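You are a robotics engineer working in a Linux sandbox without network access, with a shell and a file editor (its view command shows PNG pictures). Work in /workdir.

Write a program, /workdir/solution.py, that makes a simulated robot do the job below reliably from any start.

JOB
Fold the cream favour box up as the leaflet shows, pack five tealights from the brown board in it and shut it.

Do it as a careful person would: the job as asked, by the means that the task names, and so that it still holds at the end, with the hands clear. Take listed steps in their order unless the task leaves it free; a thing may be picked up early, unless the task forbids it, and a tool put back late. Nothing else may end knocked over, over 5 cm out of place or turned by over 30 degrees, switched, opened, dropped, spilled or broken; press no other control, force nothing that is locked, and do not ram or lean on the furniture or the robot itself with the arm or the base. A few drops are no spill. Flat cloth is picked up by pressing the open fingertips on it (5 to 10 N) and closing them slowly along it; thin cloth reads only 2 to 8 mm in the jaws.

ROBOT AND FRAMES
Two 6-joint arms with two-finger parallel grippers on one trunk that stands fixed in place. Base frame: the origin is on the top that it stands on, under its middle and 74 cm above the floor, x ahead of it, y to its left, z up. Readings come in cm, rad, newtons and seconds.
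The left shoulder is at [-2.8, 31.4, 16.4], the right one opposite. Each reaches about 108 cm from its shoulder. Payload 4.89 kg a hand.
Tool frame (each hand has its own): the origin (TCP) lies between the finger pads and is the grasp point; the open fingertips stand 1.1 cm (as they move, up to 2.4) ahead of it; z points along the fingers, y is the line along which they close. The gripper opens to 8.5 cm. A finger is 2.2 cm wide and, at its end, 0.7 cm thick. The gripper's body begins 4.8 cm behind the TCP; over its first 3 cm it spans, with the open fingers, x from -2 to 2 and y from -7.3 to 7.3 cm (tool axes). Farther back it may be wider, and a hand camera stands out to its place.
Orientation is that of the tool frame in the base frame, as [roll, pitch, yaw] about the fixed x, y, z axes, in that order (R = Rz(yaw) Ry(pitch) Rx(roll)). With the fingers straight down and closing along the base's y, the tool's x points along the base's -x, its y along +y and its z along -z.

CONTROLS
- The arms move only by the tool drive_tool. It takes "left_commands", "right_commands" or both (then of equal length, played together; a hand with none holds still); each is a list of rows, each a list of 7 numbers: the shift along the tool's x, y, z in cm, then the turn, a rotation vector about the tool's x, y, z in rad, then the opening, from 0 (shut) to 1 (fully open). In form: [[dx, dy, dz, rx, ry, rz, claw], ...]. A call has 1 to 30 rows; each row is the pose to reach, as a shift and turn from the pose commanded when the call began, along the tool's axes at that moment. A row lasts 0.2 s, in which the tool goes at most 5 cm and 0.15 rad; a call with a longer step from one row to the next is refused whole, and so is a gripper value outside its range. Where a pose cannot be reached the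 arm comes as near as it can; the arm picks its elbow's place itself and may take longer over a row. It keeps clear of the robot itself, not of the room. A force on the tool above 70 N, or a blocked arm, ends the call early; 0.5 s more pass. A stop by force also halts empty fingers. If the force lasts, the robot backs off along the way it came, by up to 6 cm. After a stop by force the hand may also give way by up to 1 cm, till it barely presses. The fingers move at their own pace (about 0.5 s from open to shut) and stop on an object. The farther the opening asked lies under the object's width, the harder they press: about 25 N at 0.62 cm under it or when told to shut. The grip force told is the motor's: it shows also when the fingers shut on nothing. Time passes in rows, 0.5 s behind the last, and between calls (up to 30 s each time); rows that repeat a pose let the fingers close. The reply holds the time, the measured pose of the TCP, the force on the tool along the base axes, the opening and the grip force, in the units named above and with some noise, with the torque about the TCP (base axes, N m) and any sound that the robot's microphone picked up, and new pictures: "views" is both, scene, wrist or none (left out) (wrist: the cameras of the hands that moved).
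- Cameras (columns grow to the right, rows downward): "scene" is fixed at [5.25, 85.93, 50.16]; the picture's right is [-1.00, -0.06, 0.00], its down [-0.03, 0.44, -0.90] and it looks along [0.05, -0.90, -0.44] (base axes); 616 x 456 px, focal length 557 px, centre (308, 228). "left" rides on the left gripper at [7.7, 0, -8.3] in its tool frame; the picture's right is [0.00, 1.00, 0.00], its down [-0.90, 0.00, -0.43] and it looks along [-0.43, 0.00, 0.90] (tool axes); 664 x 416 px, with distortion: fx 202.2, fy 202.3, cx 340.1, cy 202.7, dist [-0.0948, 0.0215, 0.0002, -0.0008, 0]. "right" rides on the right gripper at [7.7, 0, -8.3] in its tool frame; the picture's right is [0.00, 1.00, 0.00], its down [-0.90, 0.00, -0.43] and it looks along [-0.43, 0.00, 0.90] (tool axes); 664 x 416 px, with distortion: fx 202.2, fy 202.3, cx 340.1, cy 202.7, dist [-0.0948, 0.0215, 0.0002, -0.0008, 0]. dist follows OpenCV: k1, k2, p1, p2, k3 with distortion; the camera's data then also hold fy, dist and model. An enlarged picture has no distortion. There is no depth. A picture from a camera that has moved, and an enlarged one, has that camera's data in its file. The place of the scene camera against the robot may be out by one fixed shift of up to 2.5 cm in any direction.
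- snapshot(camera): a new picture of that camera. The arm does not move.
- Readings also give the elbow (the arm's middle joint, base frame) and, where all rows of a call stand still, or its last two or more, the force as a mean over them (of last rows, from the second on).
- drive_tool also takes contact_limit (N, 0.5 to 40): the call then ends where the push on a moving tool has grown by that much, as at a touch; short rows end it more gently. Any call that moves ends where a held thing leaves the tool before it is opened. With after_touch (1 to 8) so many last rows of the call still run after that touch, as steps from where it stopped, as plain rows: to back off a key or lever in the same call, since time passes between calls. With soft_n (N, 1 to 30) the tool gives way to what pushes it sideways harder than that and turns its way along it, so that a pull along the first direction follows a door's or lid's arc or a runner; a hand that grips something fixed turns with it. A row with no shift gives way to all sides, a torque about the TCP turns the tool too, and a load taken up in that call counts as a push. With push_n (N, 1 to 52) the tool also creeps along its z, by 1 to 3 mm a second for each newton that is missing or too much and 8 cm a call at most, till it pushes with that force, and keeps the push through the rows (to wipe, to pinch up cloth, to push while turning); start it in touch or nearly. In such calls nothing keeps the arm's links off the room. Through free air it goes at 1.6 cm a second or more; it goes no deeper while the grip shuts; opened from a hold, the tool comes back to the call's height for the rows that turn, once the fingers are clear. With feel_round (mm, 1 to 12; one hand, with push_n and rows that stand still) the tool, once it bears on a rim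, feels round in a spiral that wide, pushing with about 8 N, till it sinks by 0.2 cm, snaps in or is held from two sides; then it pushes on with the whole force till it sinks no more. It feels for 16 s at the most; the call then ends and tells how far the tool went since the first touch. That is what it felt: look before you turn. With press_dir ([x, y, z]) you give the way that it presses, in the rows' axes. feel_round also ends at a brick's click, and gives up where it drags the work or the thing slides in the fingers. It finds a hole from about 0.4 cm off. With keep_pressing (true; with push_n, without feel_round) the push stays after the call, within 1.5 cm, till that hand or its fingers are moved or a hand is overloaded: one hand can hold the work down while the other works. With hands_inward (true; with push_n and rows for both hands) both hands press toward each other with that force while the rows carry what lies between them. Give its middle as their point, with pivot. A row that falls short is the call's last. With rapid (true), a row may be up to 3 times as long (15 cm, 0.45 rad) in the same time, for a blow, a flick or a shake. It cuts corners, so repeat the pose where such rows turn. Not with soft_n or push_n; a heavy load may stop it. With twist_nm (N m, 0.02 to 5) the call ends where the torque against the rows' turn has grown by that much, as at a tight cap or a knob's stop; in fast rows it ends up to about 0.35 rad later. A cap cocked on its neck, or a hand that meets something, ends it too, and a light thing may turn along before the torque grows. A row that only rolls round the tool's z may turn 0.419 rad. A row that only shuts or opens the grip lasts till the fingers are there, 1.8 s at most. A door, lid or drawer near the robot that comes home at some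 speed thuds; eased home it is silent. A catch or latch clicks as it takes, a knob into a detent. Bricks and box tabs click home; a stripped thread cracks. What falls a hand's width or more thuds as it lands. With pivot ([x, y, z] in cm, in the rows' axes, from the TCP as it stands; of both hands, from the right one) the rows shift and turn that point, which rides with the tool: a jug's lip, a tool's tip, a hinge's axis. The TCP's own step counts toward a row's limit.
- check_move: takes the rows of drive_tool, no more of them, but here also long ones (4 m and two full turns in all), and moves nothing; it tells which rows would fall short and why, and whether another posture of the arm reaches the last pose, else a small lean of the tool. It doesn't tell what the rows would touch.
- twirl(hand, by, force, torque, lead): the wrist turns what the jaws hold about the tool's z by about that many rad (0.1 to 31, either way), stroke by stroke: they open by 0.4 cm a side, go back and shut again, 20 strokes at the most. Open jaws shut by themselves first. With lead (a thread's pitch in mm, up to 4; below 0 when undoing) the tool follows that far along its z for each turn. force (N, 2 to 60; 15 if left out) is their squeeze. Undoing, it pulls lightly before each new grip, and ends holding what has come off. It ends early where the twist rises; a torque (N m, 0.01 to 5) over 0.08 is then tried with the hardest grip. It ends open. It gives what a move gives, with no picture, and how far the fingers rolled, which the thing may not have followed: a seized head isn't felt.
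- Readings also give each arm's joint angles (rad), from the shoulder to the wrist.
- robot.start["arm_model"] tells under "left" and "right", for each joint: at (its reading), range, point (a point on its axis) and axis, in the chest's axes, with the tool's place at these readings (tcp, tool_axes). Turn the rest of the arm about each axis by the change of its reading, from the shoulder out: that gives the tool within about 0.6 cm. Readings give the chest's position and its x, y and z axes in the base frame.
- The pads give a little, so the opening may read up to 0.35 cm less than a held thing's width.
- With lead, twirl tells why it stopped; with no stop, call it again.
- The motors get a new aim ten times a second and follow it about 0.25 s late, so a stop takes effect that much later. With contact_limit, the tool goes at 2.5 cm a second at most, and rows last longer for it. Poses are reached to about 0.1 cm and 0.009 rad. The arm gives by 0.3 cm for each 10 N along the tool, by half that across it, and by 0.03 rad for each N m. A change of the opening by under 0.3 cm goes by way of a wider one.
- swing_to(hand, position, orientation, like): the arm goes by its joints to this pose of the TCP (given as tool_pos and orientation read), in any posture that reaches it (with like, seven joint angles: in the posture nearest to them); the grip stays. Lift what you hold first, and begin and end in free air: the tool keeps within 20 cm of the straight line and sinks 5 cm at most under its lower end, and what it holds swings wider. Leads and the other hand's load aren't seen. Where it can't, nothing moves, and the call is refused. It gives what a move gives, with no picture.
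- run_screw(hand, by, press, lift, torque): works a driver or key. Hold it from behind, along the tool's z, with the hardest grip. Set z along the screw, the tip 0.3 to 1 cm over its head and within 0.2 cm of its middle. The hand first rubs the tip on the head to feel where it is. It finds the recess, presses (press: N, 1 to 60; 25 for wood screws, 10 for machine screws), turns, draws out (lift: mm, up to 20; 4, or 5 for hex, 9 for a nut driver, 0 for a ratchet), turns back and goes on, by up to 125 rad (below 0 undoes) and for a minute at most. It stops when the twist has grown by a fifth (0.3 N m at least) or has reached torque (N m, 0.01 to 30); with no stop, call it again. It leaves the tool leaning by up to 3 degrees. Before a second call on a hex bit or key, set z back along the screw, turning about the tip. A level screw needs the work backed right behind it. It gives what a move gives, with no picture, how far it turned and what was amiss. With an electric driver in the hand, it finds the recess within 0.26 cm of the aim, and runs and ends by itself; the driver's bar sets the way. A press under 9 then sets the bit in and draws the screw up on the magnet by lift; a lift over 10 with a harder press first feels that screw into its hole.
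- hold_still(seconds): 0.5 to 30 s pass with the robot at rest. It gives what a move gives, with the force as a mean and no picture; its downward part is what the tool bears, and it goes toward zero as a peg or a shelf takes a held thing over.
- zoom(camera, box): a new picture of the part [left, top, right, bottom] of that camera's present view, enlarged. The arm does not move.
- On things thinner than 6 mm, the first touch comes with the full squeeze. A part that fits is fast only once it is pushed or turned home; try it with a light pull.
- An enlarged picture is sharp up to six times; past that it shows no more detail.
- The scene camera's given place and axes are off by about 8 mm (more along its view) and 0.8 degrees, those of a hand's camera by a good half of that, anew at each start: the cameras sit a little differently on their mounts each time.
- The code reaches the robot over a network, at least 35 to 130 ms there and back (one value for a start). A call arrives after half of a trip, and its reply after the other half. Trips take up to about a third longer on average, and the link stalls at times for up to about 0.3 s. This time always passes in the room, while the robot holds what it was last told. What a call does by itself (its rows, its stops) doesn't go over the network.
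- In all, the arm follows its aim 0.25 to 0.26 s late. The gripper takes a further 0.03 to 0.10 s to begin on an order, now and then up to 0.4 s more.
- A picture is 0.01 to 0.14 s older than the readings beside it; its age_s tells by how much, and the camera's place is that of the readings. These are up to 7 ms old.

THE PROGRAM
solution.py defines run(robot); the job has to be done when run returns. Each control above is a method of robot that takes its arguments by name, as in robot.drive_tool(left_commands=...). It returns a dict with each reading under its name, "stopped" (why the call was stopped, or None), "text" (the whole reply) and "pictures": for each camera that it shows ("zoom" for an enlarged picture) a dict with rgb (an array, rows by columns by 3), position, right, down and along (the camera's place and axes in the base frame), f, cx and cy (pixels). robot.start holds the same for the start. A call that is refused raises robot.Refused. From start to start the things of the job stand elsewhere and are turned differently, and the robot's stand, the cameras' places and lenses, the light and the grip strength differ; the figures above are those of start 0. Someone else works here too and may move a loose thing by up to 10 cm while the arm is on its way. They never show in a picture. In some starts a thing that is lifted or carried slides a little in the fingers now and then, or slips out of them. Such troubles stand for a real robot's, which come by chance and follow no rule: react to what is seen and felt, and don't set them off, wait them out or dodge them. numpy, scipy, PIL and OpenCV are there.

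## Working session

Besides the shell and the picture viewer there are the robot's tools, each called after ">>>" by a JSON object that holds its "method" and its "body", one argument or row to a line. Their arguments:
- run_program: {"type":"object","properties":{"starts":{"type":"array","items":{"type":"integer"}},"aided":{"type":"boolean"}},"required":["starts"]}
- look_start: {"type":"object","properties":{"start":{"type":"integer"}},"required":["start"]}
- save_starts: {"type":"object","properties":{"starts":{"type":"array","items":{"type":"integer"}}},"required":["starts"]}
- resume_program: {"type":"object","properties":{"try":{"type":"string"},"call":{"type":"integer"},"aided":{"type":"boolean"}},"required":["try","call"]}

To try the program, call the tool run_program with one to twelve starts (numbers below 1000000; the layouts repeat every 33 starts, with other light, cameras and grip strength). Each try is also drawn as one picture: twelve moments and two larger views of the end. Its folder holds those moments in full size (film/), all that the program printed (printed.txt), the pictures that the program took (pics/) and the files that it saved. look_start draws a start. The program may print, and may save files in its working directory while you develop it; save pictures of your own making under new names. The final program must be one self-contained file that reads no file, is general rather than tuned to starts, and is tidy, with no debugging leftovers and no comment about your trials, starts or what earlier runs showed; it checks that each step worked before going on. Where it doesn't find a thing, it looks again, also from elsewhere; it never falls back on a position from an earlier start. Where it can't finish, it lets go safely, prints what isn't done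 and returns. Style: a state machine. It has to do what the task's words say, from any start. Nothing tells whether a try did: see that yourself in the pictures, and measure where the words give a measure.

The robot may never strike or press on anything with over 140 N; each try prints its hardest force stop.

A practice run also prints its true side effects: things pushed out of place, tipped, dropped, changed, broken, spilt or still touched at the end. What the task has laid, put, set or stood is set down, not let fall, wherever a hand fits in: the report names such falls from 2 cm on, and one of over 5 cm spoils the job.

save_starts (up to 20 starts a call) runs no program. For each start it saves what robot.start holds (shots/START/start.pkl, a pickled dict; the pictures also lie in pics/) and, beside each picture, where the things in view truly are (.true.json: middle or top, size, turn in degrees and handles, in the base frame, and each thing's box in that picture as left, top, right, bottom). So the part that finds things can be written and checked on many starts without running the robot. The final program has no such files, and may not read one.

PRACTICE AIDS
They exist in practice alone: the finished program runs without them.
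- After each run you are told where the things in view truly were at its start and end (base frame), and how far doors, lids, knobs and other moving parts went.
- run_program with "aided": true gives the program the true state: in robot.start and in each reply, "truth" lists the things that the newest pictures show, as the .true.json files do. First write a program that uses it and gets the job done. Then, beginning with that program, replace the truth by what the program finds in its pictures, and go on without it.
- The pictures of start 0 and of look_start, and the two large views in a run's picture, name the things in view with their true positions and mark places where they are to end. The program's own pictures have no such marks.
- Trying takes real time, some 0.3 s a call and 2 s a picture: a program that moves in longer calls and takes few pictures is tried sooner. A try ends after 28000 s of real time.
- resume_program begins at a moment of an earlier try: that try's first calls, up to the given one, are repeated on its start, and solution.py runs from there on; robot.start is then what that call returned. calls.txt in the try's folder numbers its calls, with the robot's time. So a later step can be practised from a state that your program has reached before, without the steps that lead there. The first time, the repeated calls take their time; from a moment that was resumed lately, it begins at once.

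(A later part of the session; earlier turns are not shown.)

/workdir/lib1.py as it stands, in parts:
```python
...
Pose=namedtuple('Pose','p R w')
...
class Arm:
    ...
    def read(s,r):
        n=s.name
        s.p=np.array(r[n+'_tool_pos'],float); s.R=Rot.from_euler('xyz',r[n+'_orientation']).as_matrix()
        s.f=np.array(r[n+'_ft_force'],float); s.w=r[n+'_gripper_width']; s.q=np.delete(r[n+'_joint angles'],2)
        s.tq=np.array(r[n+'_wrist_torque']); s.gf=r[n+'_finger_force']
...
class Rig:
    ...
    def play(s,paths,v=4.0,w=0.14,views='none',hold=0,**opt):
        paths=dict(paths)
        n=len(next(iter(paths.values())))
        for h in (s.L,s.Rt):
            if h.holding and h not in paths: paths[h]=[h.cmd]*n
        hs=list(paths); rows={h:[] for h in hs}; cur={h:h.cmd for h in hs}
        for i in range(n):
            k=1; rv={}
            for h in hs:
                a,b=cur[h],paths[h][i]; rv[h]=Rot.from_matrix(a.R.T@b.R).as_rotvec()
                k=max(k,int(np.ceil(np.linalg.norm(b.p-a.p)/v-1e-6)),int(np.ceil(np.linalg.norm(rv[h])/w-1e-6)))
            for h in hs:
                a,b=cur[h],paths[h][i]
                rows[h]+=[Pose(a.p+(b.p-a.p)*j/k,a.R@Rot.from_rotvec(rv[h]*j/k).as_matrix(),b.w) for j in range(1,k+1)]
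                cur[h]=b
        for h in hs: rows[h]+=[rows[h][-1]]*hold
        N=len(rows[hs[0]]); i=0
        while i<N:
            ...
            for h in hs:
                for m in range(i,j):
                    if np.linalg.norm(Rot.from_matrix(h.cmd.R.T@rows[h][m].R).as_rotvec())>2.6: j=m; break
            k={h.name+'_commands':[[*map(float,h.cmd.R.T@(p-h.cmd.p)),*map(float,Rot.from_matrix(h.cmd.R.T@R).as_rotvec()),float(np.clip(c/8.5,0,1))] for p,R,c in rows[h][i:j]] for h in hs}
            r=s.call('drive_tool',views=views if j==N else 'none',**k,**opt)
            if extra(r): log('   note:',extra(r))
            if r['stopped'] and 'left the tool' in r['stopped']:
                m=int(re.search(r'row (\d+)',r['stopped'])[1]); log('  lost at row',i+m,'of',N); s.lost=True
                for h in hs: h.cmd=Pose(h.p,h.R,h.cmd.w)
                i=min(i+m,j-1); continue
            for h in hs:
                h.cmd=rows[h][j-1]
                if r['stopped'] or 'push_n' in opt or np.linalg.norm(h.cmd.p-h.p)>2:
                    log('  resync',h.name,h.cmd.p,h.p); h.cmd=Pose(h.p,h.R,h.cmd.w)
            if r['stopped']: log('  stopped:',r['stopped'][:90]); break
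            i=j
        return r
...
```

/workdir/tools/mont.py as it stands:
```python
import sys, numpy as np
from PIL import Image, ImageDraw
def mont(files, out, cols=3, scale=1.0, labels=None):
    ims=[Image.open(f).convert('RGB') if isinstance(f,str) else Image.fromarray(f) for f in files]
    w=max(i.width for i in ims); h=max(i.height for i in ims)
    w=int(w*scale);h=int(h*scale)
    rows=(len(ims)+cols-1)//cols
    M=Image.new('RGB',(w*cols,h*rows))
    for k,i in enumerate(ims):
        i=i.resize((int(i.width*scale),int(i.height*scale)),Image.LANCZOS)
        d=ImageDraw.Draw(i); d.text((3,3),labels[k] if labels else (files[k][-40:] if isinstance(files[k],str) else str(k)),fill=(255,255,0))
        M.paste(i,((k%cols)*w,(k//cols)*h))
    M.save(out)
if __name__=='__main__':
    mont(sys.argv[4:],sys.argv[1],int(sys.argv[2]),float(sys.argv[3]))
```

```bash
cd /workdir; cat plan1.py; cat ops2.py; cat e8.py
```

```text
def rz(a):
    c,s=cosd(a),sind(a); o=0*c; return np.stack([np.stack([c,-s,o],-1),np.stack([s,c,o],-1),np.stack([o,o,o+1],-1)],-2)
def vframe(z,y):
    z=unit(z); y=unit(y-z*(y*z).sum(-1,keepdims=True)); return np.stack([np.cross(y,z),y,z],-1)
def mv(R,p): return (R@np.asarray(p,float)[...,None])[...,0]
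def rect(x0,x1,y0,y1): return [(x0,y0),(x1,y0),(x1,y1),(x0,y1)]
PANELS={'base':(None,(0,0),X,rect(-8.66,8.66,-6.69,6.66)),
 'front':('base',(0,-6.69),-Y,rect(-8.66,8.66,-11.98,-6.69)),'top':('front',(0,-11.98),-Y,rect(-8.66,8.66,-12.66,-11.98)),
 'inner':('top',(0,-12.66),-Y,rect(-8.3,8.3,-17.9,-12.66)),'back':('base',(0,6.66),Y,rect(-8.66,8.66,6.66,11.94)),
 'lid':('back',(0,11.94),Y,rect(-8.18,8.18,11.94,24.25)),'flap':('lid',(0,24.25),Y,[(-8.1,24.25),(8.1,24.25),(7,28.7),(-7,28.7)])}
for s,n in ((-1,'L'),(1,'R')):
    PANELS['side'+n]=('base',(s*8.66,0),s*X,rect(s*8.66,s*13.92,-6.31,6.31))
    PANELS['wing'+n]=('lid',(s*8.18,0),s*X,[(s*x,y) for x,y in ((8.18,12.5),(10.6,14.5),(12.2,18),(12.2,22.5),(8.18,23.8))])
    for e,m in ((-1,'F'),(1,'B')): PANELS['ear'+n+m]=('side'+n,(0,e*6.31),e*Y,[(s*x,e*y) for x,y in ((9,6.31),(13.7,6.31),(13.7,10.7),(12.2,12.2),(9,12.2))])
def spot(name,p,ang):
    p=np.array(p,float)
    while name!='base':
        parent,h,u,_=PANELS[name]; h=np.array([*h,.15]); p=h+(p-h)@rot(np.cross(u,Z),ang.get(name,0)).T; name=parent
    return p
def outline(poly,step):
    P=np.array(poly,float); return np.concatenate([np.linspace(a,b,int(np.linalg.norm(b-a)/step)+1,endpoint=False) for a,b in zip(P,np.roll(P,-1,0))])
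def shape(ang,step=2.2):
    P=np.concatenate([spot(n,np.c_[o,.15+0*o[:,0]],ang) for n,v in PANELS.items() for o in [outline(v[3],step)]])
    return thin(P)
def thin(P,cell=1.5): return P[np.unique(np.round(P/cell),axis=0,return_index=True)[1]]
CORN=np.array([[a,b,0] for a in (1.1,-1.1) for b in (.65,-.65)])
Mark=namedtuple('Mark','pt w ang n',defaults=(None,))
def place(R,m,d):
    """TCP position (box frame) for tool rotations R"""
    C=CORN@np.swapaxes(R,-1,-2)
    if m.n is not None:
        off=((C@m.n).max(-1)+np.maximum(0,-2*(R[...,2]@m.n)))[...,None]*m.n
    else:
        off=np.take_along_axis(C,(C@(-d-Z)).argmax(-1)[...,None,None],-2)[...,0,:]-m.w/2*R[...,1]*np.sign(R[...,1]@d)[...,None]
    return m.pt-off-tipz(m.w)*R[...,2]
def hover(m,z): return m._replace(pt=np.r_[m.pt[:2],z])
class Op:
    def __init__(s,name,marks,d,t,hold,lu=(-10,-2),lv=(-25,25),faces=(0,1,2,3),line=5,hz=.3):
        s.__dict__.update(locals()); s.d=np.array(d,float); s.e=np.cross(Z,s.d)
        s.shapes=[shape(m.ang) for m in marks]; s.all=thin(np.concatenate(s.shapes)); s.shapes=[np.r_[P[P[:,2]>1.5],[[0,0,-50]]] for P in s.shapes]
        s.raised=thin(np.concatenate(s.shapes))
    def bounds(s): return np.array([s.t,s.lu,s.lv,(0,len(s.faces)-.001),s.hold[:2],s.hold[2:],(-.6,.6),(-.6,.6),(-180,180)],float).T
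    def tool(s,V): return vframe(-(Z+np.tan(np.radians(V[...,1,None]))*s.d+np.tan(np.radians(V[...,2,None]))*s.e),rz(90.*np.array(s.faces)[V[...,3].astype(int)])@s.d)
    def work(s,V,m):
        R=s.tool(V); return Pose(place(R,m,s.d)+V[...,0,None]*abs(s.e),R,m.w)
    def holder(s,V,dz=0):
        R=vframe(-(Z+V[...,6,None]*X+V[...,7,None]*Y),rz(V[...,8])@Y); low=(CORN@np.swapaxes(R,-1,-2))[...,2].min(-1)
        return Pose(np.stack([V[...,4],V[...,5],s.hz-low+dz],-1)-tipz(0)*R[...,2],R,0.)
def rectd(P,c,yaw,hx,hy):
    L=abs((P[...,:2]-c[:2])@rot(Z,yaw)[:2,:2])-[hx,hy]; return np.linalg.norm(np.maximum(L,0),axis=-1)+np.minimum(L.max(-1),0)
def box_gap(wd,Bp,P):
    W=P@np.swapaxes(rz(Bp[:,2]),1,2); W[...,:2]+=Bp[:,None,:2]; z=P[:,2]; up=z>.8
    g=np.minimum(leaflet_gap(W,0,wd['lf']),np.maximum(rectd(W,*wd['board'],8.5,12),z-3).min(-1))
    g=np.minimum(g,(np.linalg.norm(W[...,:2],axis=-1)-5+20*~up).min(-1))
    if (z>6.5).any(): g=np.minimum(g,gaps(W[:,z>6.5],0*z[z>6.5],POLE,PR))
    for y in (42,-42): g=np.minimum(g,(np.linalg.norm(W[...,:2]-[6,y],axis=-1)-7+7*~up).min(-1))
    return np.minimum(g,np.minimum(wd['edge']-Bp[:,0]-8,Bp[:,0]-3))
def arm_at(wd,side,Bp,P):
    B=rz(Bp[:,2]); q,ok=ik(side,mv(B,P.p)+Bp*[1,1,0],B@P.R); S=fk(side,q,P.w+0*q[:,0])[2]
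    g=np.minimum(room_gap(S,wd['lf']),gaps(S[:,36:],RAD[36:],np.c_[wd['tl'],[1.5]*len(wd['tl'])],np.full(len(wd['tl']),2.5))+1)
    return S,np.where(ok,g,-20),(S-(Bp*[1,1,0])[:,None])@B
def score(wd,op,side,V,floor):
    Bp,V=V[:,:3],V[:,3:]; pen=.15*(V[:,6]**2+V[:,7]**2)+1e-4*V[:,2]**2
    g=np.minimum(2.5,2+op.line-abs(V[:,4:6]@op.e[:2]-(op.marks[0].pt+V[:,0,None]*abs(op.e))@op.e))
    g=np.minimum(g,2.5+10*(.65-np.hypot(V[:,6],V[:,7])))
    SH,gh,loc=arm_at(wd,-side,Bp,op.holder(V)); g=np.minimum.reduce([g,gh,gaps(loc[:,36:],RAD[36:],op.raised,0*op.raised[:,0])+1.2])
    idx=np.arange(len(g))
    for m,P in zip(op.marks,op.shapes):
        k=g[idx]-pen[idx]>floor; idx=idx[k]
        if not len(idx): break
        S,gw,loc=arm_at(wd,side,Bp[idx],op.work(V[idx],m))
        g[idx]=np.minimum.reduce([g[idx],gw,gaps(S[:,17:],RAD[17:],SH[idx],RAD),gaps(S[:,:17],RAD[:17],SH[idx,17:],RAD[17:]),gaps(loc[:,36:47],RAD[36:47],P,0*P[:,0])+2])
    return g-pen
def search(fn,lo,hi,good,seed=None,n0=1200,iters=14):
    rng=np.random.default_rng(0); V=rng.uniform(lo,hi,(n0,len(lo))); E=V[:0]; es=np.zeros(0)
    if seed is not None: V[0]=np.clip(seed,lo,hi)
    for it in range(iters):
        sc=np.r_[es,fn(V,es[-1] if len(es) else -15)]; V=np.r_[E,V]; i=np.argsort(-sc)[:40]; E,es=V[i],sc[i]
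        if es[0]>good: break
        V=np.clip(E[rng.integers(0,40,400)]+rng.normal(size=(400,len(lo)))*(hi-lo)*.15*.85**it*(rng.random((400,len(lo)))<.4),lo,hi)
    return es[0],E[0]
def solve(wd,op,b,free):
    b0=np.array([*b.c[:2],b.yaw]); span=np.array([14,16,50.])*free; lo,hi=op.bounds(); lo=np.r_[b0-span,lo]; hi=np.r_[b0+span,hi]; out=[]
    now=shape(op.marks[0].ang); g0=min(.5,box_gap(wd,b0[None],now)[0]); gb=box_gap(wd,b0[None],op.all)[0]+1.5
    for side in (1,-1):
        def fn(V,floor):
            if not free: return np.minimum(gb,score(wd,op,side,V,floor))
            g=box_gap(wd,V[:,:3],op.all)+1; pen=np.linalg.norm((V[:,:3]-b0)*[1,1,.25],axis=1)*.02; k=g-pen>floor
            if k.any():
                for a in (.33,.67): g[k]=np.minimum(g[k],box_gap(wd,b0+(V[k,:3]-b0)*a,now)-g0+2.2)
                g[k]=np.minimum(g[k],score(wd,op,side,V[k],floor))
            return g-pen
        out.append((*search(fn,lo,hi,2.4 if not free else 2.3,n0=3000 if free else 1200,iters=20 if free else 12),side))
        if out[-1][0]>2.3: break
    return max(out,key=lambda o:o[0])
def edge(name,L,th,ang,push=0,drop=0,key=None):
    _,h,u,_=PANELS[name]; a={**ang,**({name:th} if key is None else key(th))}
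    return Mark(spot(name,np.r_[h,0]+(L-push)*u+ang.get('off',0),a)-drop*Z,0.,a)
LEN={'side':5.26,'wing':4.0,'flap':4.45}
def flap_op(name,ang,top):
    L=LEN[name[:4]]; u=PANELS[name][2]; E=lambda *k:edge(name,L,k[0],ang,*k[1:])
    marks=[E(0,-1),E(60,1.1),E(top,1.1),hover(E(0,-1),9),hover(E(top*.5,-1),9)]
    t={'side':(-5,5),'wing':(19.3,21.3),'flap':(-5,5)}[name[:4]]
    return Op(name,marks,u,t,(-6.5,6.5,-4.5,4.5) if name[:4]=='side' else (-6,6,13.5,22))
def ear_mark(name,th,ang,r=4.4,back=0):
    s=1 if name[3]=='R' else -1; e=1 if name[4]=='B' else -1; a={**ang,name:th}
    p=spot(name,[s*11.9,e*(6.31+r),-back],a); n=spot(name,[s*11.9,e*(6.31+r),1-back],a)-p
    return Mark(p,0.,a,n)
def ear_op(name,ang,top):
    E=lambda th,**k:ear_mark(name,th,ang,**k)
    marks=[E(0,back=1.5),E(50),E(95),E(top),hover(E(0,back=1.5),9),hover(E(70,back=1),9)]
    return Op(name,marks,PANELS['side'+name[3]][2],(0,0),(-6.5,6.5,-4.5,10) if name[4]=='F' else (-6.5,6.5,-10,4.5),lu=(-20,20),lv=(-20,20),line=30)
def wall_mark(al,th,ang,push=0,drop=0): return edge('inner',5.24,th,ang,push,drop,lambda th:{'front':al,'top':th/2,'inner':th/2})
def tuck_mark(y,z,w,ang): return Mark(np.array([0,y+.65,z]),w,{**ang,'front':90,'top':90,'inner':45})
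def front_op(ang):
    W=lambda *k:wall_mark(k[0],k[1],ang,*k[2:])
    marks=[W(0,0,-1),W(0,55,0,1),W(40,55,1.2),W(90,55,1.2),tuck_mark(-2.6,5.9,6,ang),tuck_mark(-5.8,1.8,1,ang),hover(W(0,0,-1),9),hover(tuck_mark(-5,0,3,ang),9)]
    return Op('front',marks,-Y,(-5,5),(-6,6,1.5,5),lu=(-8,-1),faces=(0,2))
class Job:
    def __init__(s,g,wd): s.g=g; s.wd=wd; g.lf=wd['lf']; s.ang={}
    def look(s):
        for c in ('left','right','scene'):
            s.g.call('snapshot',camera=c)
            if 'box' in s.g.seen: break
        t=s.g.seen['box']; s.b=Box(t['centre'],t['yaw']); return s.b
    def clear_for(s,a,ps):
        g=s.g; o=g.other(a)
        if g.path_gap(a,ps)>min(1.5,g.path_gap(a,ps,False)-.1): return
        g.park(o)
    def goto(s,a,P):
        g=s.g
        if a.cmd.p[2]<13: g.lift(a,13-a.cmd.p[2]) if g.path_gap(a,[above(a.cmd,13)])>0 else None
        try: g.transit(a,P)
        except RuntimeError:
            log('no path, parking other'); g.park(g.other(a)); g.transit(a,P)
    def move_box(s,to):
        g=s.g; b=s.b; dv=to.c-b.c; best=[]
        up=[n for n in 'LR' if s.ang.get('side'+n,0)>50]; n=int(max(np.linalg.norm(dv)/1,abs(to.yaw-b.yaw)/3))+2
        mid=[Box(b.c+dv*t,b.yaw+(to.yaw-b.yaw)*t) for t in np.linspace(0,1,n)]
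        for a in (g.Rt,g.L):
          for lean in (0,-15,15):
            if up:
              for k in up:
                sg=1 if k=='R' else -1; R=rot(X,lean)@rot(Y,sg*(90-s.ang['side'+k])*.7)@frame(-Z,X); pt=spot('side'+k,[sg*11.3,0,.15],s.ang)
                P=lambda dz,w:Pose(pt-R[:,2]*2.4+dz*Z,R,w)
                ps=b([P(7,3),P(0,3),P(0,0),P(0,0),P(0,0)])+[m([P(0,0)])[0] for m in mid]+to([P(0,0),P(0,3),P(0,3),P(7,3)])
                best+=[(min(3,g.path_gap(a,x,False))-abs(lean)*.01,len(best)+i,a,x) for i,x in enumerate((ps,flip(ps)))]
            else:
                e=b.B.T@np.cross(Z,dv); R=rot(e,lean)@frame(-Z,e); P=lambda h:tipat([0,0,h+1.1*abs(sind(lean))],R,5)
                ps=b([P(9),P(.6),P(-.3),P(-.3),P(-.3)])+[m([P(-.3)])[0] for m in mid]+to([P(-.3),P(-.3),P(.5),P(9)])
                best+=[(min(3,g.path_gap(a,x,False))-abs(lean)*.01,len(best)+i,a,x) for i,x in enumerate((ps,flip(ps)))]
        sc,_,a,ps=max(best,key=lambda k:k[0]); s.clear_for(a,ps); s.goto(a,ps[0]); g.play({a:ps[1:]}); s.look()
        log('moved',a.name,round(sc,1),'want',to.c,round(to.yaw),'got',s.b.c,s.b.yaw)
    def setup(s,op):
        g=s.g; s.look()
        for it in range(4):
            t=time.time(); sc,V,side=solve(s.wd,op,s.b,0); log(op.name,'fixed',round(sc,1),side,V,round(time.time()-t,1))
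            if sc>1.3: break
            sc,V,side=solve(s.wd,op,s.b,1); log(op.name,'free',round(sc,1),side,V,round(time.time()-t,1)); s.move_box(Box(V[:2],V[2]))
        else: raise RuntimeError('no room')
        V=V[3:]; s.op=op; s.V=V; s.a=a=g.Rt if side==1 else g.L; s.h=h=g.other(a); b=s.b
        H=b([op.holder(V,dz) for dz in (9,.4,-1.1)]); s.clear_for(h,H); s.goto(h,H[0]); g.play({h:H[1:]},hold=1); h.holding=True
        g.st('hold',h); s.goto(a,s.P([hover(op.marks[0],9)])[0])
    def P(s,ms,off=0): return s.b([s.op.work(s.V,m._replace(pt=m.pt+off)) for m in ms])
    def go(s,ms,tag=None,off=0,**k):
        s.g.play({s.a:s.P(ms,off)},views='wrist' if tag else 'none',**k)
        f=s.b.B.T@s.a.f
        if tag: log(f'  [{s.g.n}]',tag,'f',np.round([f@s.op.d,f@s.op.e,f[2]],1),'w',s.a.w,'hf',s.h.f,{k:v for k,v in s.g.ang().items() if abs(v)>2 and abs(v-s.last.get(k,0))>1.5},s.g.seen.get('box',{}).get('centre')); s.last.update(s.g.ang())
        return f
    last={}
    def finish(s):
        g=s.g; g.lift(s.h,9); s.h.holding=False
    def preload(s,E,N,push=.45):
        f=s.go([hover(E(0,-.9),.4),E(0,-.9,.1)],hold=1); off=np.clip(f[2]-3,-4,10)/30*Z
        for it in range(4):
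            f=s.go([E(0,0,.1),E(0,push,.1)][it>0:],'preload',off,hold=1,v=.6); n=f@s.op.d
            off=off+s.op.d*(n-N)/30
            if n>5: break
        return off
    def fold_flap(s,name,top,rest,dwell=8,N=16):
        ang=s.ang; s.setup(flap_op(name,ang,top)); L=LEN[name[:4]]; E=lambda *k:edge(name,L,k[0],ang,*k[1:])
        off=s.preload(E,N)
        s.go([E(t,.45,.1) for t in (0,0,3,7,12,17,22,28,34)],'stroke1',off,hold=1)
        s.go([E(30,-.8),E(12,-1,.9)],'rest',off,hold=1)
        s.go([E(t,.3,.95) for t in (11,11,16,22,29,36,43,50)],'stroke2',off)
        s.go([E(t,1.1) for t in np.linspace(55,top,12)],'over',hold=1)
        if dwell: s.g.call('hold_still',seconds=dwell)
        s.go([E(t,1.1) for t in np.linspace(top,rest+10,6)]+[E(rest-10,-1),hover(E(rest-10,-1),9)],'released')
        s.ang={**ang,name:rest}; s.finish()
    def fold_ear(s,name,top,rest,dwell=8):
        ang=s.ang; s.setup(ear_op(name,ang,top)); E=lambda th,**k:ear_mark(name,th,ang,**k)
        s.go([E(0,back=1.5),E(0,back=.3)]+[E(t) for t in np.linspace(0,top,13)],'over',hold=1)
        if dwell: s.g.call('hold_still',seconds=dwell)
        s.go([E(t) for t in np.linspace(top,rest-5,6)]+[E(70,back=1),hover(E(70,back=1),9)],'released')
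        s.ang={**ang,name:rest}; s.finish()
    def fold_front(s):
        ang=s.ang; s.setup(front_op(ang)); W=lambda *k:wall_mark(k[0],k[1],ang,*k[2:]); E=lambda *k:W(0,*k); T=lambda *k:tuck_mark(*k,ang)
        off=s.preload(E,16)
        s.go([E(t,.45,.1) for t in (0,0,3,7,12,17,22,28)],'stroke1',off)
        s.go([E(t,.45,.1) for t in (34,41,48)],'stroke1',off,hold=1)
        s.go([E(42,-.8),E(12,-1,.9)],'rest',off,hold=1)
        s.go([E(t,.3,.95) for t in (10,10,16,22,29,36,43,50,55)],'stroke2',off)
        s.go([W(al,55,1.2*al/35,1-al/35) for al in (5,12,20,27,35)],'rise')
        s.go([W(al,55,1.2) for al in (45,55,65)],'rise')
        s.go([W(al,55,1.2) for al in (73,80,86,90)],'up')
        s.go([W(90,th,1.2) for th in (62,70,78,85)],'over')
        s.go([T(-2.6,6,w) for w in (0,1,2,3,4,5,6)],'open',hold=1)
        s.go([T(-2.6,5.2,6),T(-2.6,4.5,6),T(-2.6,4.5,5.1),T(-2.6,4.4,4.3)],'catch',hold=1)
        for ps in (((-2.95,3.7),(-3.35,3.1),(-3.8,2.6)),((-4.3,2.2),(-4.8,2.0),(-5.3,1.8))):
            s.go([T(y,z,y+6.86) for y,z in ps],'tuck',hold=1)
        s.go([T(-5.85,1.8,1)],'tuck',hold=1); a=s.a; s.g.play({a:[a.cmd._replace(w=0)]},hold=3); s.go([T(-4.85,1.8,3)],'let go',hold=2)
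        s.go([hover(T(-4.85,1.8,3),9)],'done'); s.ang={**ang,'front':90,'top':90,'inner':90,'sideL':90,'sideR':90,'earLF':90,'earRF':90}; s.finish()
def world(lf,board,edge=65): return dict(lf=(np.array(lf[:2]),lf[2]),board=(np.array(board[:2]),board[2]),edge=edge,tl=np.array(board[:2])+np.array([[0,0],[4.5,8],[-4.5,8],[4.5,-8],[-4.5,-8]])@rot(Z,board[2])[:2,:2].T)
def run(robot):
    g=Rig(robot); L,Rt=g.L,g.Rt; j=Job(g,world((47.9,2.0,-90),(15.9,-22.6,-110)))
    g.play({L:[above(L.cmd,42)],Rt:[above(Rt.cmd,42)]})
    j.fold_flap('sideR',135,78); j.fold_flap('sideL',135,78)
    j.fold_ear('earRF',140,82); j.fold_ear('earLF',155,82,0); j.fold_ear('earRB',140,82); j.fold_ear('earLB',140,82)
    log('call',g.n); j.fold_front()
```

>>> {"method": "run_program", "body": {
  "starts": [11],
  "aided": true
}}

```text
start 11: the program crashed; ended at 45 s after 19 calls; force stops 1, the hardest at 70 N; side effects: none; picture: runs/025_start11/film.png
truly, at the start (base frame, cm): cream favour box middle [13.4, 22.5, 0.2], turned 3.0 degrees; tealight middle [6.8, -24.2, 1.9], turned -127.0 degrees; cream favour box inside top [13.4, 22.6, 0.3], turned 3.0 degrees; tealight middle [9.9, -15.7, 1.9], turned -144.0 degrees; tealight middle [21.9, -29.6, 1.9], turned -76.0 degrees; tealight middle [24.9, -21.1, 1.9], turned -93.0 degrees; box leaflet middle [47.9, 2.0, 13.3], turned -90.0 degrees; cream favour box right front ear middle [25.2, 13.9, 0.2], turned to -0.0 degrees (shut 90.0, open 0.0); brown board middle [15.9, -22.6, 0.5], turned -110.0 degrees; cream favour box inner wall middle [14.3, 7.2, 0.2], turned to 0.0 degrees (shut 90.0, open 0.0); cream favour box wall top middle [14.1, 10.2, 0.2], turned to -0.0 degrees (shut 90.0, open 0.0);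 cream favour box right side middle [24.7, 23.1, 0.2], turned to -0.0 degrees (shut 90.0, open 0.0)
truly, at the end (base frame, cm): cream favour box middle [11.4, 22.7, 0.2], turned 1.0 degrees; tealight middle [6.8, -24.2, 1.9], turned -127.0 degrees; cream favour box inside top [11.3, 22.9, 0.3], turned 1.0 degrees; tealight middle [9.9, -15.7, 1.9], turned -144.0 degrees; tealight middle [21.9, -29.6, 1.9], turned -76.0 degrees; tealight middle [24.9, -21.1, 1.9], turned -93.0 degrees; tealight middle [15.9, -22.6, 1.9], turned -110.0 degrees; cream favour box left side middle [0.0, 22.6, 0.2], turned to 0.2 degrees (shut 90.0, open 0.0); cream favour box front wall middle [11.5, 13.4, 0.2], turned to 0.0 degrees (shut 90.0, open 0.0); cream favour box left front ear middle [0.2, 13.3, 0.2], turned to 0.0 degrees (shut 90.0, open 0.0); cream favour box wall top middle [11.5, 10.4, 0.2], turned to -0.0 degrees (shut 90.0, open 0.0); cream favour box right side middle [22.7, 22.9, 0.2], turned to 1.2 degrees (shut 90.0, open 0.0); cream favour box right front ear middle [22.8, 13.6, 0.2], turned to 0.0 degrees (shut 90.0, open 0.0); cream favour box back wall middle [11.2, 32.0, 0.2], turned to 0.0 degrees (shut 90.0, open 0.0); cream favour box inner wall middle [11.6, 7.5, 0.2], turned to -0.0 degrees (shut 90.0, open 0.0); cream favour box left back ear middle [-0.1, 31.8, 0.2], turned to 0.1 degrees (shut 90.0, open 0.0)
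truly, parts that move: cream favour box right front ear turns from 90 (shut) to 0 (open) degrees: -0 at the start, -0 to -0 on the way, 0 at the end; cream favour box inner wall turns from 90 (shut) to 0 (open) degrees: 0 at the start, 0 to 0 on the way, -0 at the end; cream favour box wall top turns from 90 (shut) to 0 (open) degrees: -0 at the start, -0 to -0 on the way, -0 at the end; cream favour box right side turns from 90 (shut) to 0 (open) degrees: -0 at the start, -0 to 1.3 on the way, 1.2 at the end; cream favour box left side turns from 90 (shut) to 0 (open) degrees: -0 at the start, -0 to 0.2 on the way, 0.2 at the end; cream favour box left front ear turns from 90 (shut) to 0 (open) degrees: -0 at the start, -0 to -0 on the way, 0 at the end; cream favour box front wall turns from 90 (shut) to 0 (open) degrees: -0 at the start, -0 to 0.1 on the way, 0 at the end; cream favour box left back ear turns from 90 (shut) to 0 (open) degrees: 0 at the start, 0 to 0.1 on the way, 0.1 at the end
Traceback (most recent call last):
  File "solution.py", line 388, in run
    j.fold_flap('sideR',135,78); j.fold_flap('sideL',135,78)
    ~~~~~~~~~~~^^^^^^^^^^^^^^^^
  File "solution.py", line 360, in fold_flap
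    s.ang={**ang,name:rest}; s.finish()
                             ~~~~~~~~^^
  File "solution.py", line 343, in finish
    g=s.g; g.lift(s.h,9); s.h.holding=False
           ~~~~~~^^^^^^^
  File "solution.py", line 138, in lift
    return s.play({a:[Pose(a.cmd.p+dz*Z,a.cmd.R,a.cmd.w if w is None else w)]},**k)
           ~~~~~~^^^^^^^^^^^^^^^^^^^^^^^^^^^^^^^^^^^^^^^^^^^^^^^^^^^^^^^^^^^^^^^^^^
  File "solution.py", line 117, in play
    r=s.call('drive_tool',views=views if j==N else 'none',**k,**opt)
  File "solution.py", line 93, in call
    return s.take(getattr(s.robot,name)(**k))
                  ~~~~~~~~~~~~~~~~~~~~~^^^^^
Refused: row 1 steps farther than a row can; nothing moved
```

```bash
cd /workdir; cat runs/025_start11/log.txt; cat runs/025_start11/calls.txt; ls runs/025_start11/pics
```

```text
sideR fixed 2.4 1 [ 13.4   22.5    3.    -3.26  -5.27 -21.12   3.77  -6.36  -1.2   -0.11  -0.37  75.4 ] 0.3
  resync left [ 6.91 20.14  1.84] [ 6.93 20.09  2.94]
  stopped: stopped in row 5 (left hand): the force on the tool passed its limit at 70 N (the readings
[4] hold t=7.4 l d=[0. 0. 0.] f=[-1.5  0.6  3.1] w=0.58 gf=0.0 {} ([13.5, 22.5, 0.2], 3.0, 0)
  [8] preload f [3.1 0.3 2.5] w 0.0 hf [-1.9 -0.1  3.6] {} [13.1, 22.5, 0.2]
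  [9] preload f [ 3.1 -0.3  1.4] w 0.0 hf [-0.9  0.1  3. ] {} [12.7, 22.6, 0.2]
  [10] preload f [ 2.3 -0.   3. ] w 0.0 hf [-1.7 -0.5  2.6] {} [12.3, 22.6, 0.2]
  [11] preload f [ 3.8 -0.5  3.4] w 0.0 hf [-1.3  0.4  2.7] {} [11.9, 22.7, 0.2]
  [12] stroke1 f [0.  0.3 0. ] w 0.0 hf [-0.9  0.4  3.2] {} [11.3, 22.7, 0.2]
  [13] rest f [ 0.2 -0.2  0.7] w 0.0 hf [-1.4  0.8  3.7] {} [11.3, 22.7, 0.2]
  [14] stroke2 f [ 0.1 -0.8 -0.3] w 0.0 hf [-0.9 -0.5  3. ] {} [11.3, 22.7, 0.2]
  [15] over f [-0.2  0.   0.1] w 0.0 hf [-0.6 -0.3  2.9] {} [11.3, 22.7, 0.2]
  [17] released f [-0.6  0.3 -1. ] w 0.0 hf [-1.1  0.   3.2] {} [11.4, 22.7, 0.2]
  lost at row 3 of 3
1 1.6 s drive_tool
2 1.8 s snapshot
3 5.8 s drive_tool
4 7.4 s drive_tool
5 14.1 s drive_tool
6 16.4 s drive_tool
7 18.1 s drive_tool
8 19.5 s drive_tool
9 20.6 s drive_tool
10 21.7 s drive_tool
11 22.7 s drive_tool
12 25.4 s drive_tool
13 26.7 s drive_tool
14 29.0 s drive_tool
15 32.3 s drive_tool
16 41.0 s hold_still
17 43.3 s drive_tool
18 44.3 s drive_tool
000_left.json
000_left.png
000_right.json
000_right.png
000_scene.json
000_scene.png
002_left.json
002_left.png
010_left.json
010_left.png
010_right.json
010_right.png
012_left.json
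012_left.png
012_right.json
012_right.png
013_left.json
013_left.png
013_right.json
013_right.png
014_left.json
014_left.png
014_right.json
014_right.png
015_left.json
015_left.png
015_right.json
015_right.png
017_left.json
017_left.png
017_right.json
017_right.png
018_left.json
018_left.png
018_right.json
018_right.png
019_left.json
019_left.png
019_right.json
019_right.png
023_left.json
023_left.png
023_right.json
023_right.png
```

View /workdir/runs/025_start11/film.png

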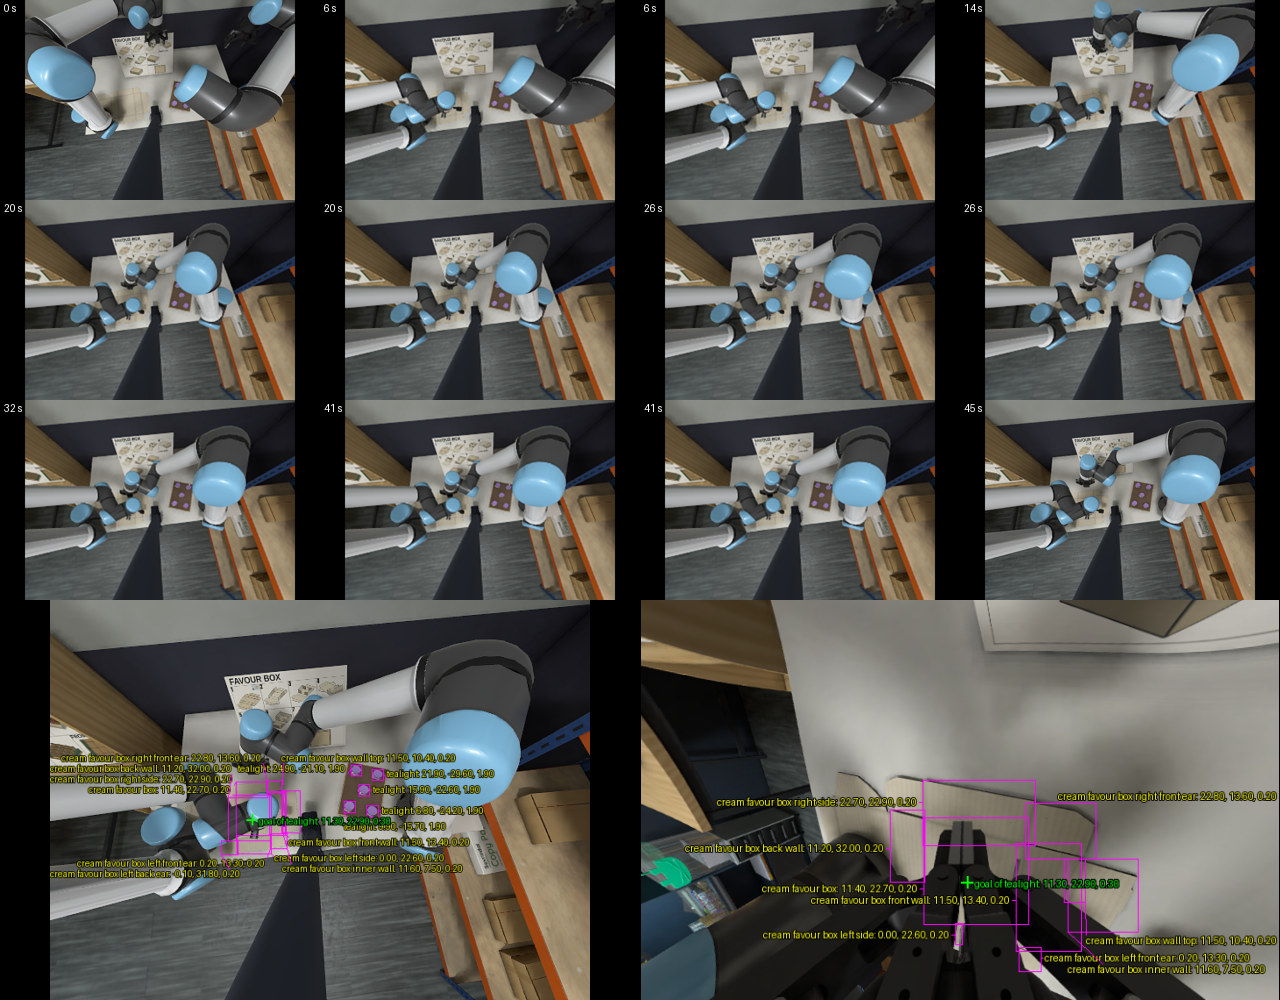

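```bash
cd /workdir; python - <<'E'
s=open('lib1.py').read()
old=s[s.index("                for h in hs: h.cmd=Pose(h.p,h.R,h.cmd.w)\n                i=min"):s.index("            for h in hs:\n                h.cmd=rows[h][j-1]")]
new="""                k=min(i+m-1,N-1)
                for h in hs:
                    if not h.holding: h.cmd=Pose(h.p,h.R,h.cmd.w)
                return s.play({h:rows[h][k:] for h in hs},v=4.9,w=.149,views=views,**opt)
"""
s=s.replace(old,new); open('lib1.py','w').write(s)
s=open('ops2.py').read()
s=s.replace("for dz in (9,.4,-1.1)]","for dz in (9,1.5,.5,.2,-.2,-.6,-1.0)]")
open('ops2.py','w').write(s)
E
cat lib1.py plan1.py ops2.py e8.py > solution.py
```

```text
(no output)
```

>>> {"method": "run_program", "body": {
  "starts": [11],
  "aided": true
}}

```text
start 11: the program ran to its end; ended at 257 s after 100 calls; force stops 2, the hardest at 79 N; side effects: fb board was pushed out of place; favour front is still touched; favour right side is still touched; picture: runs/026_start11/film.png
truly, at the start (base frame, cm): cream favour box middle [13.4, 22.5, 0.2], turned 3.0 degrees; tealight middle [6.8, -24.2, 1.9], turned -127.0 degrees; cream favour box inside top [13.4, 22.6, 0.3], turned 3.0 degrees; tealight middle [9.9, -15.7, 1.9], turned -144.0 degrees; tealight middle [21.9, -29.6, 1.9], turned -76.0 degrees; tealight middle [24.9, -21.1, 1.9], turned -93.0 degrees; box leaflet middle [47.9, 2.0, 13.3], turned -90.0 degrees; cream favour box right front ear middle [25.2, 13.9, 0.2], turned to -0.0 degrees (shut 90.0, open 0.0); brown board middle [15.9, -22.6, 0.5], turned -110.0 degrees; cream favour box inner wall middle [14.3, 7.2, 0.2], turned to 0.0 degrees (shut 90.0, open 0.0); cream favour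 box wall top middle [14.1, 10.2, 0.2], turned to -0.0 degrees (shut 90.0, open 0.0); cream favour box right side middle [24.7, 23.1, 0.2], turned to -0.0 degrees (shut 90.0, open 0.0)
truly, at the end (base frame, cm): cream favour box middle [21.1, -0.9, 5.5], turned 143.0 degrees; tealight middle [17.3, -31.2, 1.9], turned -137.0 degrees; cream favour box inside top [21.0, -1.1, 5.6], turned 143.0 degrees; tealight middle [31.5, -38.9, 1.9], turned -84.0 degrees; tealight middle [26.5, -31.0, 1.9], turned -119.0 degrees; cream favour box right side middle [15.4, 3.4, 11.8], turned to 78.6 degrees (shut 90.0, open 0.0); cream favour box right front ear middle [21.8, 7.1, 11.1], turned to 79.9 degrees (shut 90.0, open 0.0); cream favour box right back ear middle [13.5, -3.7, 11.1], turned to 81.2 degrees (shut 90.0, open 0.0); cream favour box wall top middle [28.4, 8.9, 5.2], turned to 0.6 degrees (shut 90.0, open 0.0); cream favour box front wall middle [26.7, 6.5, 5.3], turned to -2.9 degrees (shut 90.0, open 0.0); cream favour box inner wall middle [30.2, 11.3, 5.1], turned to 0.7 degrees (shut 90.0, open 0.0); cream favour box back wall middle [15.4, -8.3, 5.4], turned to -2.0 degrees (shut 90.0, open 0.0); cream favour box left front ear middle [31.6, -0.4, 5.6], turned to 80.5 degrees (shut 90.0, open 0.0); cream favour box right lid wing middle [3.2, -10.3, 11.0], turned to 0.6 degrees (shut 90.0, open 0.0); cream favour box left side middle [28.9, -6.9, 3.3], turned to 63.9 degrees (shut 90.0, open 0.0); cream favour box lid middle [10.6, -15.5, 6.5], turned to 14.3 degrees (shut 90.0, open 0.0)
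truly, parts that move: cream favour box right front ear turns from 90 (shut) to 0 (open) degrees: -0 at the start, -0.1 to 138.1 on the way, 79.9 at the end; cream favour box inner wall turns from 90 (shut) to 0 (open) degrees: 0 at the start, 0 to 1.1 on the way, 0.7 at the end; cream favour box wall top turns from 90 (shut) to 0 (open) degrees: -0 at the start, -0 to 1 on the way, 0.6 at the end; cream favour box right side turns from 90 (shut) to 0 (open) degrees: -0 at the start, -0 to 134.1 on the way, 78.6 at the end; cream favour box left side turns from 90 (shut) to 0 (open) degrees: -0 at the start, -0 to 126.3 on the way, 63.9 at the end; cream favour box left front ear turns from 90 (shut) to 0 (open) degrees: -0 at the start, -0.1 to 157.6 on the way, 80.5 at the end; cream favour box front wall turns from 90 (shut) to 0 (open) degrees: -0 at the start, -11.2 to 0.6 on the way, -2.9 at the end; cream favour box left back ear turns from 90 (shut) to 0 (open) degrees: 0 at the start, -52.1 to 0.1 on the way, -14.7 at the end
```

```bash
cd /workdir; cat $(ls -d runs/* | tail -1)/log.txt
```

```text
sideR fixed 2.4 1 [ 13.4   22.5    3.    -3.26  -5.27 -21.12   3.77  -6.36  -1.2   -0.11  -0.37  75.4 ] 0.4
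[4] hold t=8.1 l d=[ 0.01 -0.03  0.93] f=[-2.6  9.2 32.6] w=0.01 gf=28.9 {} ([13.4, 22.5, 0.2], 3.0, 0)
  [8] preload f [12.8  1.8  1.7] w 0.03 hf [-2.5  6.8 32.7] {} [13.4, 22.4, 0.2]
  [9] stroke1 f [12.2 -1.5  4.5] w 0.03 hf [-5.1  4.8 33.3] {'Rside': 32.5} [13.3, 22.4, 0.2]
  [10] rest f [ 0.3 -0.6 -0.8] w 0.03 hf [-5.4  5.4 31.8] {'Rside': 10.9} [13.3, 22.4, 0.2]
  [11] stroke2 f [ 9.3 -2.4  5.7] w 0.03 hf [-4.9  5.8 32.9] {'Rside': 49.1} [13.3, 22.4, 0.2]
  [12] over f [0.7 1.1 2.4] w 0.03 hf [-4.6  4.5 33. ] {'Rside': 132.5} [13.3, 22.4, 0.2]
  [14] released f [ 0.8 -0.2 -0.2] w 0.03 hf [-5.   4.4 32.4] {'Rside': 79.0} [13.4, 22.4, 0.2]
sideL fixed 2.3 -1 [ 13.4   22.4    3.    -0.24  -3.54  18.88   4.     3.2   -4.31   0.38  -0.09 180.  ] 3.0
[19] hold t=49.7 r d=[-0.07  0.07  0.89] f=[-3.8 -6.6 24.3] w=0.03 gf=29.1 {'Rside': 78.9} ([13.4, 22.4, 0.2], 3.0, 0)
  [23] preload f [12.4 -1.7  5.3] w 0.01 hf [ 2.1 -3.7 23.9] {} [13.6, 22.4, 0.2]
  [24] stroke1 f [ 8.6 -1.8  2.2] w 0.01 hf [ 6.  -2.3 22.3] {'Lside': 29.8} [13.7, 22.5, 0.2]
  [25] rest f [ 0.3 -0.  -0.5] w 0.01 hf [ 4.8 -1.4 21.5] {'Lside': 9.1} [13.7, 22.5, 0.2]
  [26] stroke2 f [10.1  0.6  4.6] w 0.01 hf [ 4.2 -1.6 21.8] {'Lside': 44.4} [13.8, 22.5, 0.2]
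  [27] over f [1.2 0.  3.2] w 0.01 hf [10.3 -0.9 20.8] {'Lside': 125.2, 'Lback ear': -52.0} [14.1, 22.6, 0.2]
  [29] released f [-0.1 -1.  -0.6] w 0.01 hf [ 8.  -0.6 21.4] {'Lside': 82.0, 'Lback ear': -35.5} [14.0, 22.6, 0.2]
earRF fixed 2.5 1 [ 13.7   22.4    3.     0.    16.93   6.51   3.66  -5.11  -3.3   -0.04  -0.31 -58.64] 0.3
[34] hold t=84.2 l d=[0.04 0.01 0.8 ] f=[-3.9  8.4 32.6] w=0.01 gf=28.9 {'Lside': 80.4, 'Rside': 78.8, 'Lback ear': -28.7} ([13.7, 22.4, 0.2], 3.0, 0)
  [37] over f [ 0.2 -0.2 -0.1] w 0.03 hf [-3.8  7.  31.3] {'Rfront ear': 138.1, 'Lside': 80.4, 'Rside': 77.0, 'Lback ear': -28.3} [13.7, 22.4, 0.2]
  [39] released f [-0.8  0.4  0.2] w 0.03 hf [-2.4  4.3 30.7] {'Rfront ear': 81.3, 'Rside': 72.5} [13.7, 22.3, 0.2]
earLF fixed 2.5 -1 [ 13.7   22.3    3.     0.    -6.09   3.54   1.85   2.75   6.87   0.52  -0.18 175.15] 1.9
[44] hold t=109.7 r d=[-0.08 -0.06  0.85] f=[-2.9 -5.8 21.7] w=0.03 gf=31.0 {'Rside': 72.5, 'Lside': 80.1, 'Rfront ear': 81.3} ([13.7, 22.3, 0.2], 3.0, 0)
  [47] over f [-1.2  0.4  0.7] w 0.01 hf [-0.4 -3.6 21.3] {'Lfront ear': 157.6} [13.8, 22.4, 0.2]
  [48] released f [ 0.2  0.2 -0.5] w 0.01 hf [-0.1 -4.4 21.3] {'Lfront ear': 81.9} [13.8, 22.4, 0.2]
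earRB fixed 2.5 1 [  13.8    22.3     4.      0.     18.98    6.87    3.6    -4.08   -1.22   -0.22   -0.22 -147.2 ] 0.5
[54] hold t=133.6 l d=[-0.   -0.01  0.89] f=[-2.8  9.2 32.8] w=0.01 gf=29.1 {'Lside': 80.4, 'Lfront ear': 81.8, 'Lback ear': -28.1, 'Rfront ear': 81.2, 'Rside': 72.5} ([13.8, 22.3, 0.2], 4.0, 0)
  [56] over f [ 0.4 -0.4  0.4] w 0.03 hf [-2.1  7.8 30.9] {'Rback ear': 138.7, 'Rside': 75.4} [13.8, 22.3, 0.2]
  [58] released f [-0.4 -0.3 -0.8] w 0.03 hf [-1.7  6.7 32.6] {'Rback ear': 81.4, 'Rside': 72.0} [13.8, 22.2, 0.2]
earLB fixed -2.0 1 [  13.7    22.2     4.      0.     20.      8.25    0.62    6.5     4.5     0.46    0.6  -141.83] 3.4
earLB free 2.3 -1 [ 8.82 19.92 34.03  0.   13.49  2.1   3.36 -2.2  -9.59  0.01 -0.26 59.05] 12.9
   note: left hand out of reach, approached as far as the arm can: row 1 (row 1: the arm would meet the other arm; short by 0.8 cm and 0.017 rad)
  resync left [ 3.69 10.9  57.17] [ 9.7  18.59 13.28]
   note: right hand out of reach, approached as far as the arm can: row 16 (row 16: the arm would meet the other arm; short by 0.4 cm and 0.035 rad)
  resync right [16.74 25.27 12.11] [17.85 24.95  5.19]
moved right 3.0 want [ 8.82 19.92  0.  ] 34 got [ 9.7 20.3  0. ] 30.0
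earLB fixed 2.2 -1 [  9.7   20.3   30.     0.    12.34  20.     1.44   2.21  -9.71   0.01  -0.36 -12.63] 3.5
  resync right [16.89 12.31  1.87] [16.62 12.4   5.2 ]
  stopped: stopped in row 8 (right hand): the force on the tool passed its limit at 76 N (the reading
[68] hold t=192.6 r d=[0. 0. 0.] f=[0.6 0.8 5.5] w=0.94 gf=38.9 {'Rside': 92.1, 'Rfront ear': 80.9, 'Rback ear': 81.4, 'Lfront ear': 80.9, 'Lside': 74.4} ([18.7, 4.5, 0.2], 106.0, 1)
  [70] over f [-0.1 -0.   0.2] w 0.01 hf [0.2 0.3 6. ] {'Rside': 92.1, 'Lside': 74.3, 'lid': 2.9} [18.7, 4.5, 0.2]
  [72] released f [-0.6 -0.  -0.7] w 0.01 hf [0.1 1.7 6.3] {} [18.7, 4.5, 0.2]
call 73
front fixed 1.5 -1 [ 18.3    4.7  106.     5.    -7.82  -0.16   0.08  -0.24   2.56  -0.31   0.01 -53.54] 4.9
  resync right [16.07  3.06  1.95] [15.92  3.22  5.29]
  stopped: stopped in row 6 (right hand): the force on the tool passed its limit at 79 N (the reading
[76] hold t=219.1 r d=[0. 0. 0.] f=[-2.3  0.2  6.1] w=1.27 gf=37.7 {'Rside': 92.0, 'Rfront ear': 80.0, 'Rback ear': 80.8, 'Lfront ear': 80.6, 'Lside': 63.9, 'lid': 9.1} ([20.9, -3.3, 0.2], 129.0, 0)
  [80] preload f [-0.  -0.7  0.5] w 0.01 hf [-4.3 -0.6  5.7] {'Lside': 63.9, 'lid': 15.4} [21.4, -2.9, 0.2]
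  [81] preload f [-1.  -0.1 -0.3] w 0.01 hf [-4.1  0.   6.3] {} [21.4, -2.9, 0.2]
  [82] preload f [0.2 0.  0.3] w 0.01 hf [-3.9  0.2  5.9] {} [21.4, -2.9, 0.2]
  [83] preload f [ 0.2  0.4 -0.6] w 0.01 hf [-3.2 -1.   5.7] {} [21.4, -2.9, 0.2]
  [84] stroke1 f [ 0.4 -0.   1.7] w 0.01 hf [-3.6 -2.   5.2] {} [21.4, -2.8, 0.2]
  [85] stroke1 f [-0.3 -1.3  0. ] w 0.01 hf [-2.2  0.3  5.3] {} [21.5, -2.8, 0.2]
  [86] rest f [-0.7 -0.3  0.1] w 0.01 hf [-4.1 -0.3  5.6] {} [21.5, -2.8, 0.2]
  [87] stroke2 f [-0.2 -0.1 -0.4] w 0.01 hf [-3.2 -0.2  5.3] {} [21.5, -2.8, 0.2]
  [88] rise f [ 0.2  0.1 -0.3] w 0.01 hf [-2.9 -1.1  5.5] {} [21.5, -2.8, 0.2]
  [89] rise f [ 0.5 -0.1  0.2] w 0.01 hf [-3.2 -0.6  6.6] {} [21.6, -2.7, 0.2]
  [90] up f [-0.1  0.  -1.2] w 0.01 hf [-3.3 -1.   5. ] {} [21.6, -2.7, 0.2]
  [91] over f [0.5 0.4 0.3] w 0.01 hf [-3.5 -0.5  5.6] {} [21.6, -2.7, 0.2]
  [92] open f [0.1 0.2 0.2] w 5.95 hf [-3.3 -1.3  5.2] {} [21.7, -2.7, 0.2]
  [93] catch f [-0.1  0.2  0.4] w 4.26 hf [-2.6 -0.1  5.5] {} [21.7, -2.6, 0.2]
  [94] tuck f [-0.4  0.2 -0.4] w 3.1 hf [-1.8 -0.8  6.5] {} [21.8, -2.6, 0.2]
  [95] tuck f [-0.3 -0.3 -0.1] w 1.57 hf [-2.2 -1.1  5.2] {} [21.8, -2.6, 0.2]
  [96] tuck f [-0.2  0.5  0.1] w 0.96 hf [-2.4 -0.3  5.5] {} [21.8, -2.6, 0.2]
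  [98] let go f [-0.5  0.  -0.4] w 2.99 hf [-2.7 -1.6  5.7] {} [21.9, -2.5, 0.2]
  [99] done f [ 0.2 -0.5 -0.1] w 2.99 hf [-1.2 -1.1  6. ] {'back wall': 3.4} [22.1, -2.2, 0.2]
```

```bash
cd /workdir; sed -n 24,30p runs/026_start11/calls.txt; ls runs/026_start11/pics | grep png | sed -n 14,34p | tr '\n' ' '; ls runs/026_start11/film; cat tools/crop.py
```

```text
24 59.3 s drive_tool
25 60.6 s drive_tool
26 62.9 s drive_tool
27 66.2 s drive_tool
28 74.9 s hold_still
29 77.1 s drive_tool
30 78.4 s drive_tool
016_right.png 019_left.png 019_right.png 021_left.png 030_left.png 030_right.png 031_left.png 031_right.png 033_left.png 033_right.png 034_left.png 034_right.png 035_left.png 035_right.png 039_left.png 039_right.png 041_left.png 048_left.png 048_right.png 052_left.png 052_right.png 00_0s.png
01_15s.png
02_38s.png
03_54s.png
04_75s.png
05_91s.png
06_115s.png
07_129s.png
08_169s.png
09_191s.png
10_233s.png
11_257s.png
import sys,glob,numpy as np
from PIL import Image
sys.path.insert(0,'tools')
from mont import mont
run,cols,scale=sys.argv[1],int(sys.argv[2]),float(sys.argv[3]); box=eval(sys.argv[4])
d=sorted(glob.glob(f'runs/{run}*'))[-1]; ims=[];lab=[]
for n in sys.argv[5:]:
    for f in sorted(glob.glob(f'{d}/pics/{n}*.png')):
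        im=Image.open(f).convert('RGB'); ims.append(np.array(im.crop(box) if box else im)); lab.append(f.split('/')[-1])
mont(ims,'tmp/m1.png',cols,scale,lab)
```

```bash
cd /workdir; python tools/mont.py tmp/m1.png 2 1 runs/026_start11/pics/034_left.png runs/026_start11/pics/035_left.png runs/026_start11/pics/035_right.png runs/026_start11/pics/041_left.png runs/026_start11/film/04_75s.png runs/026_start11/film/08_169s.png
```

```text
(no output)
```

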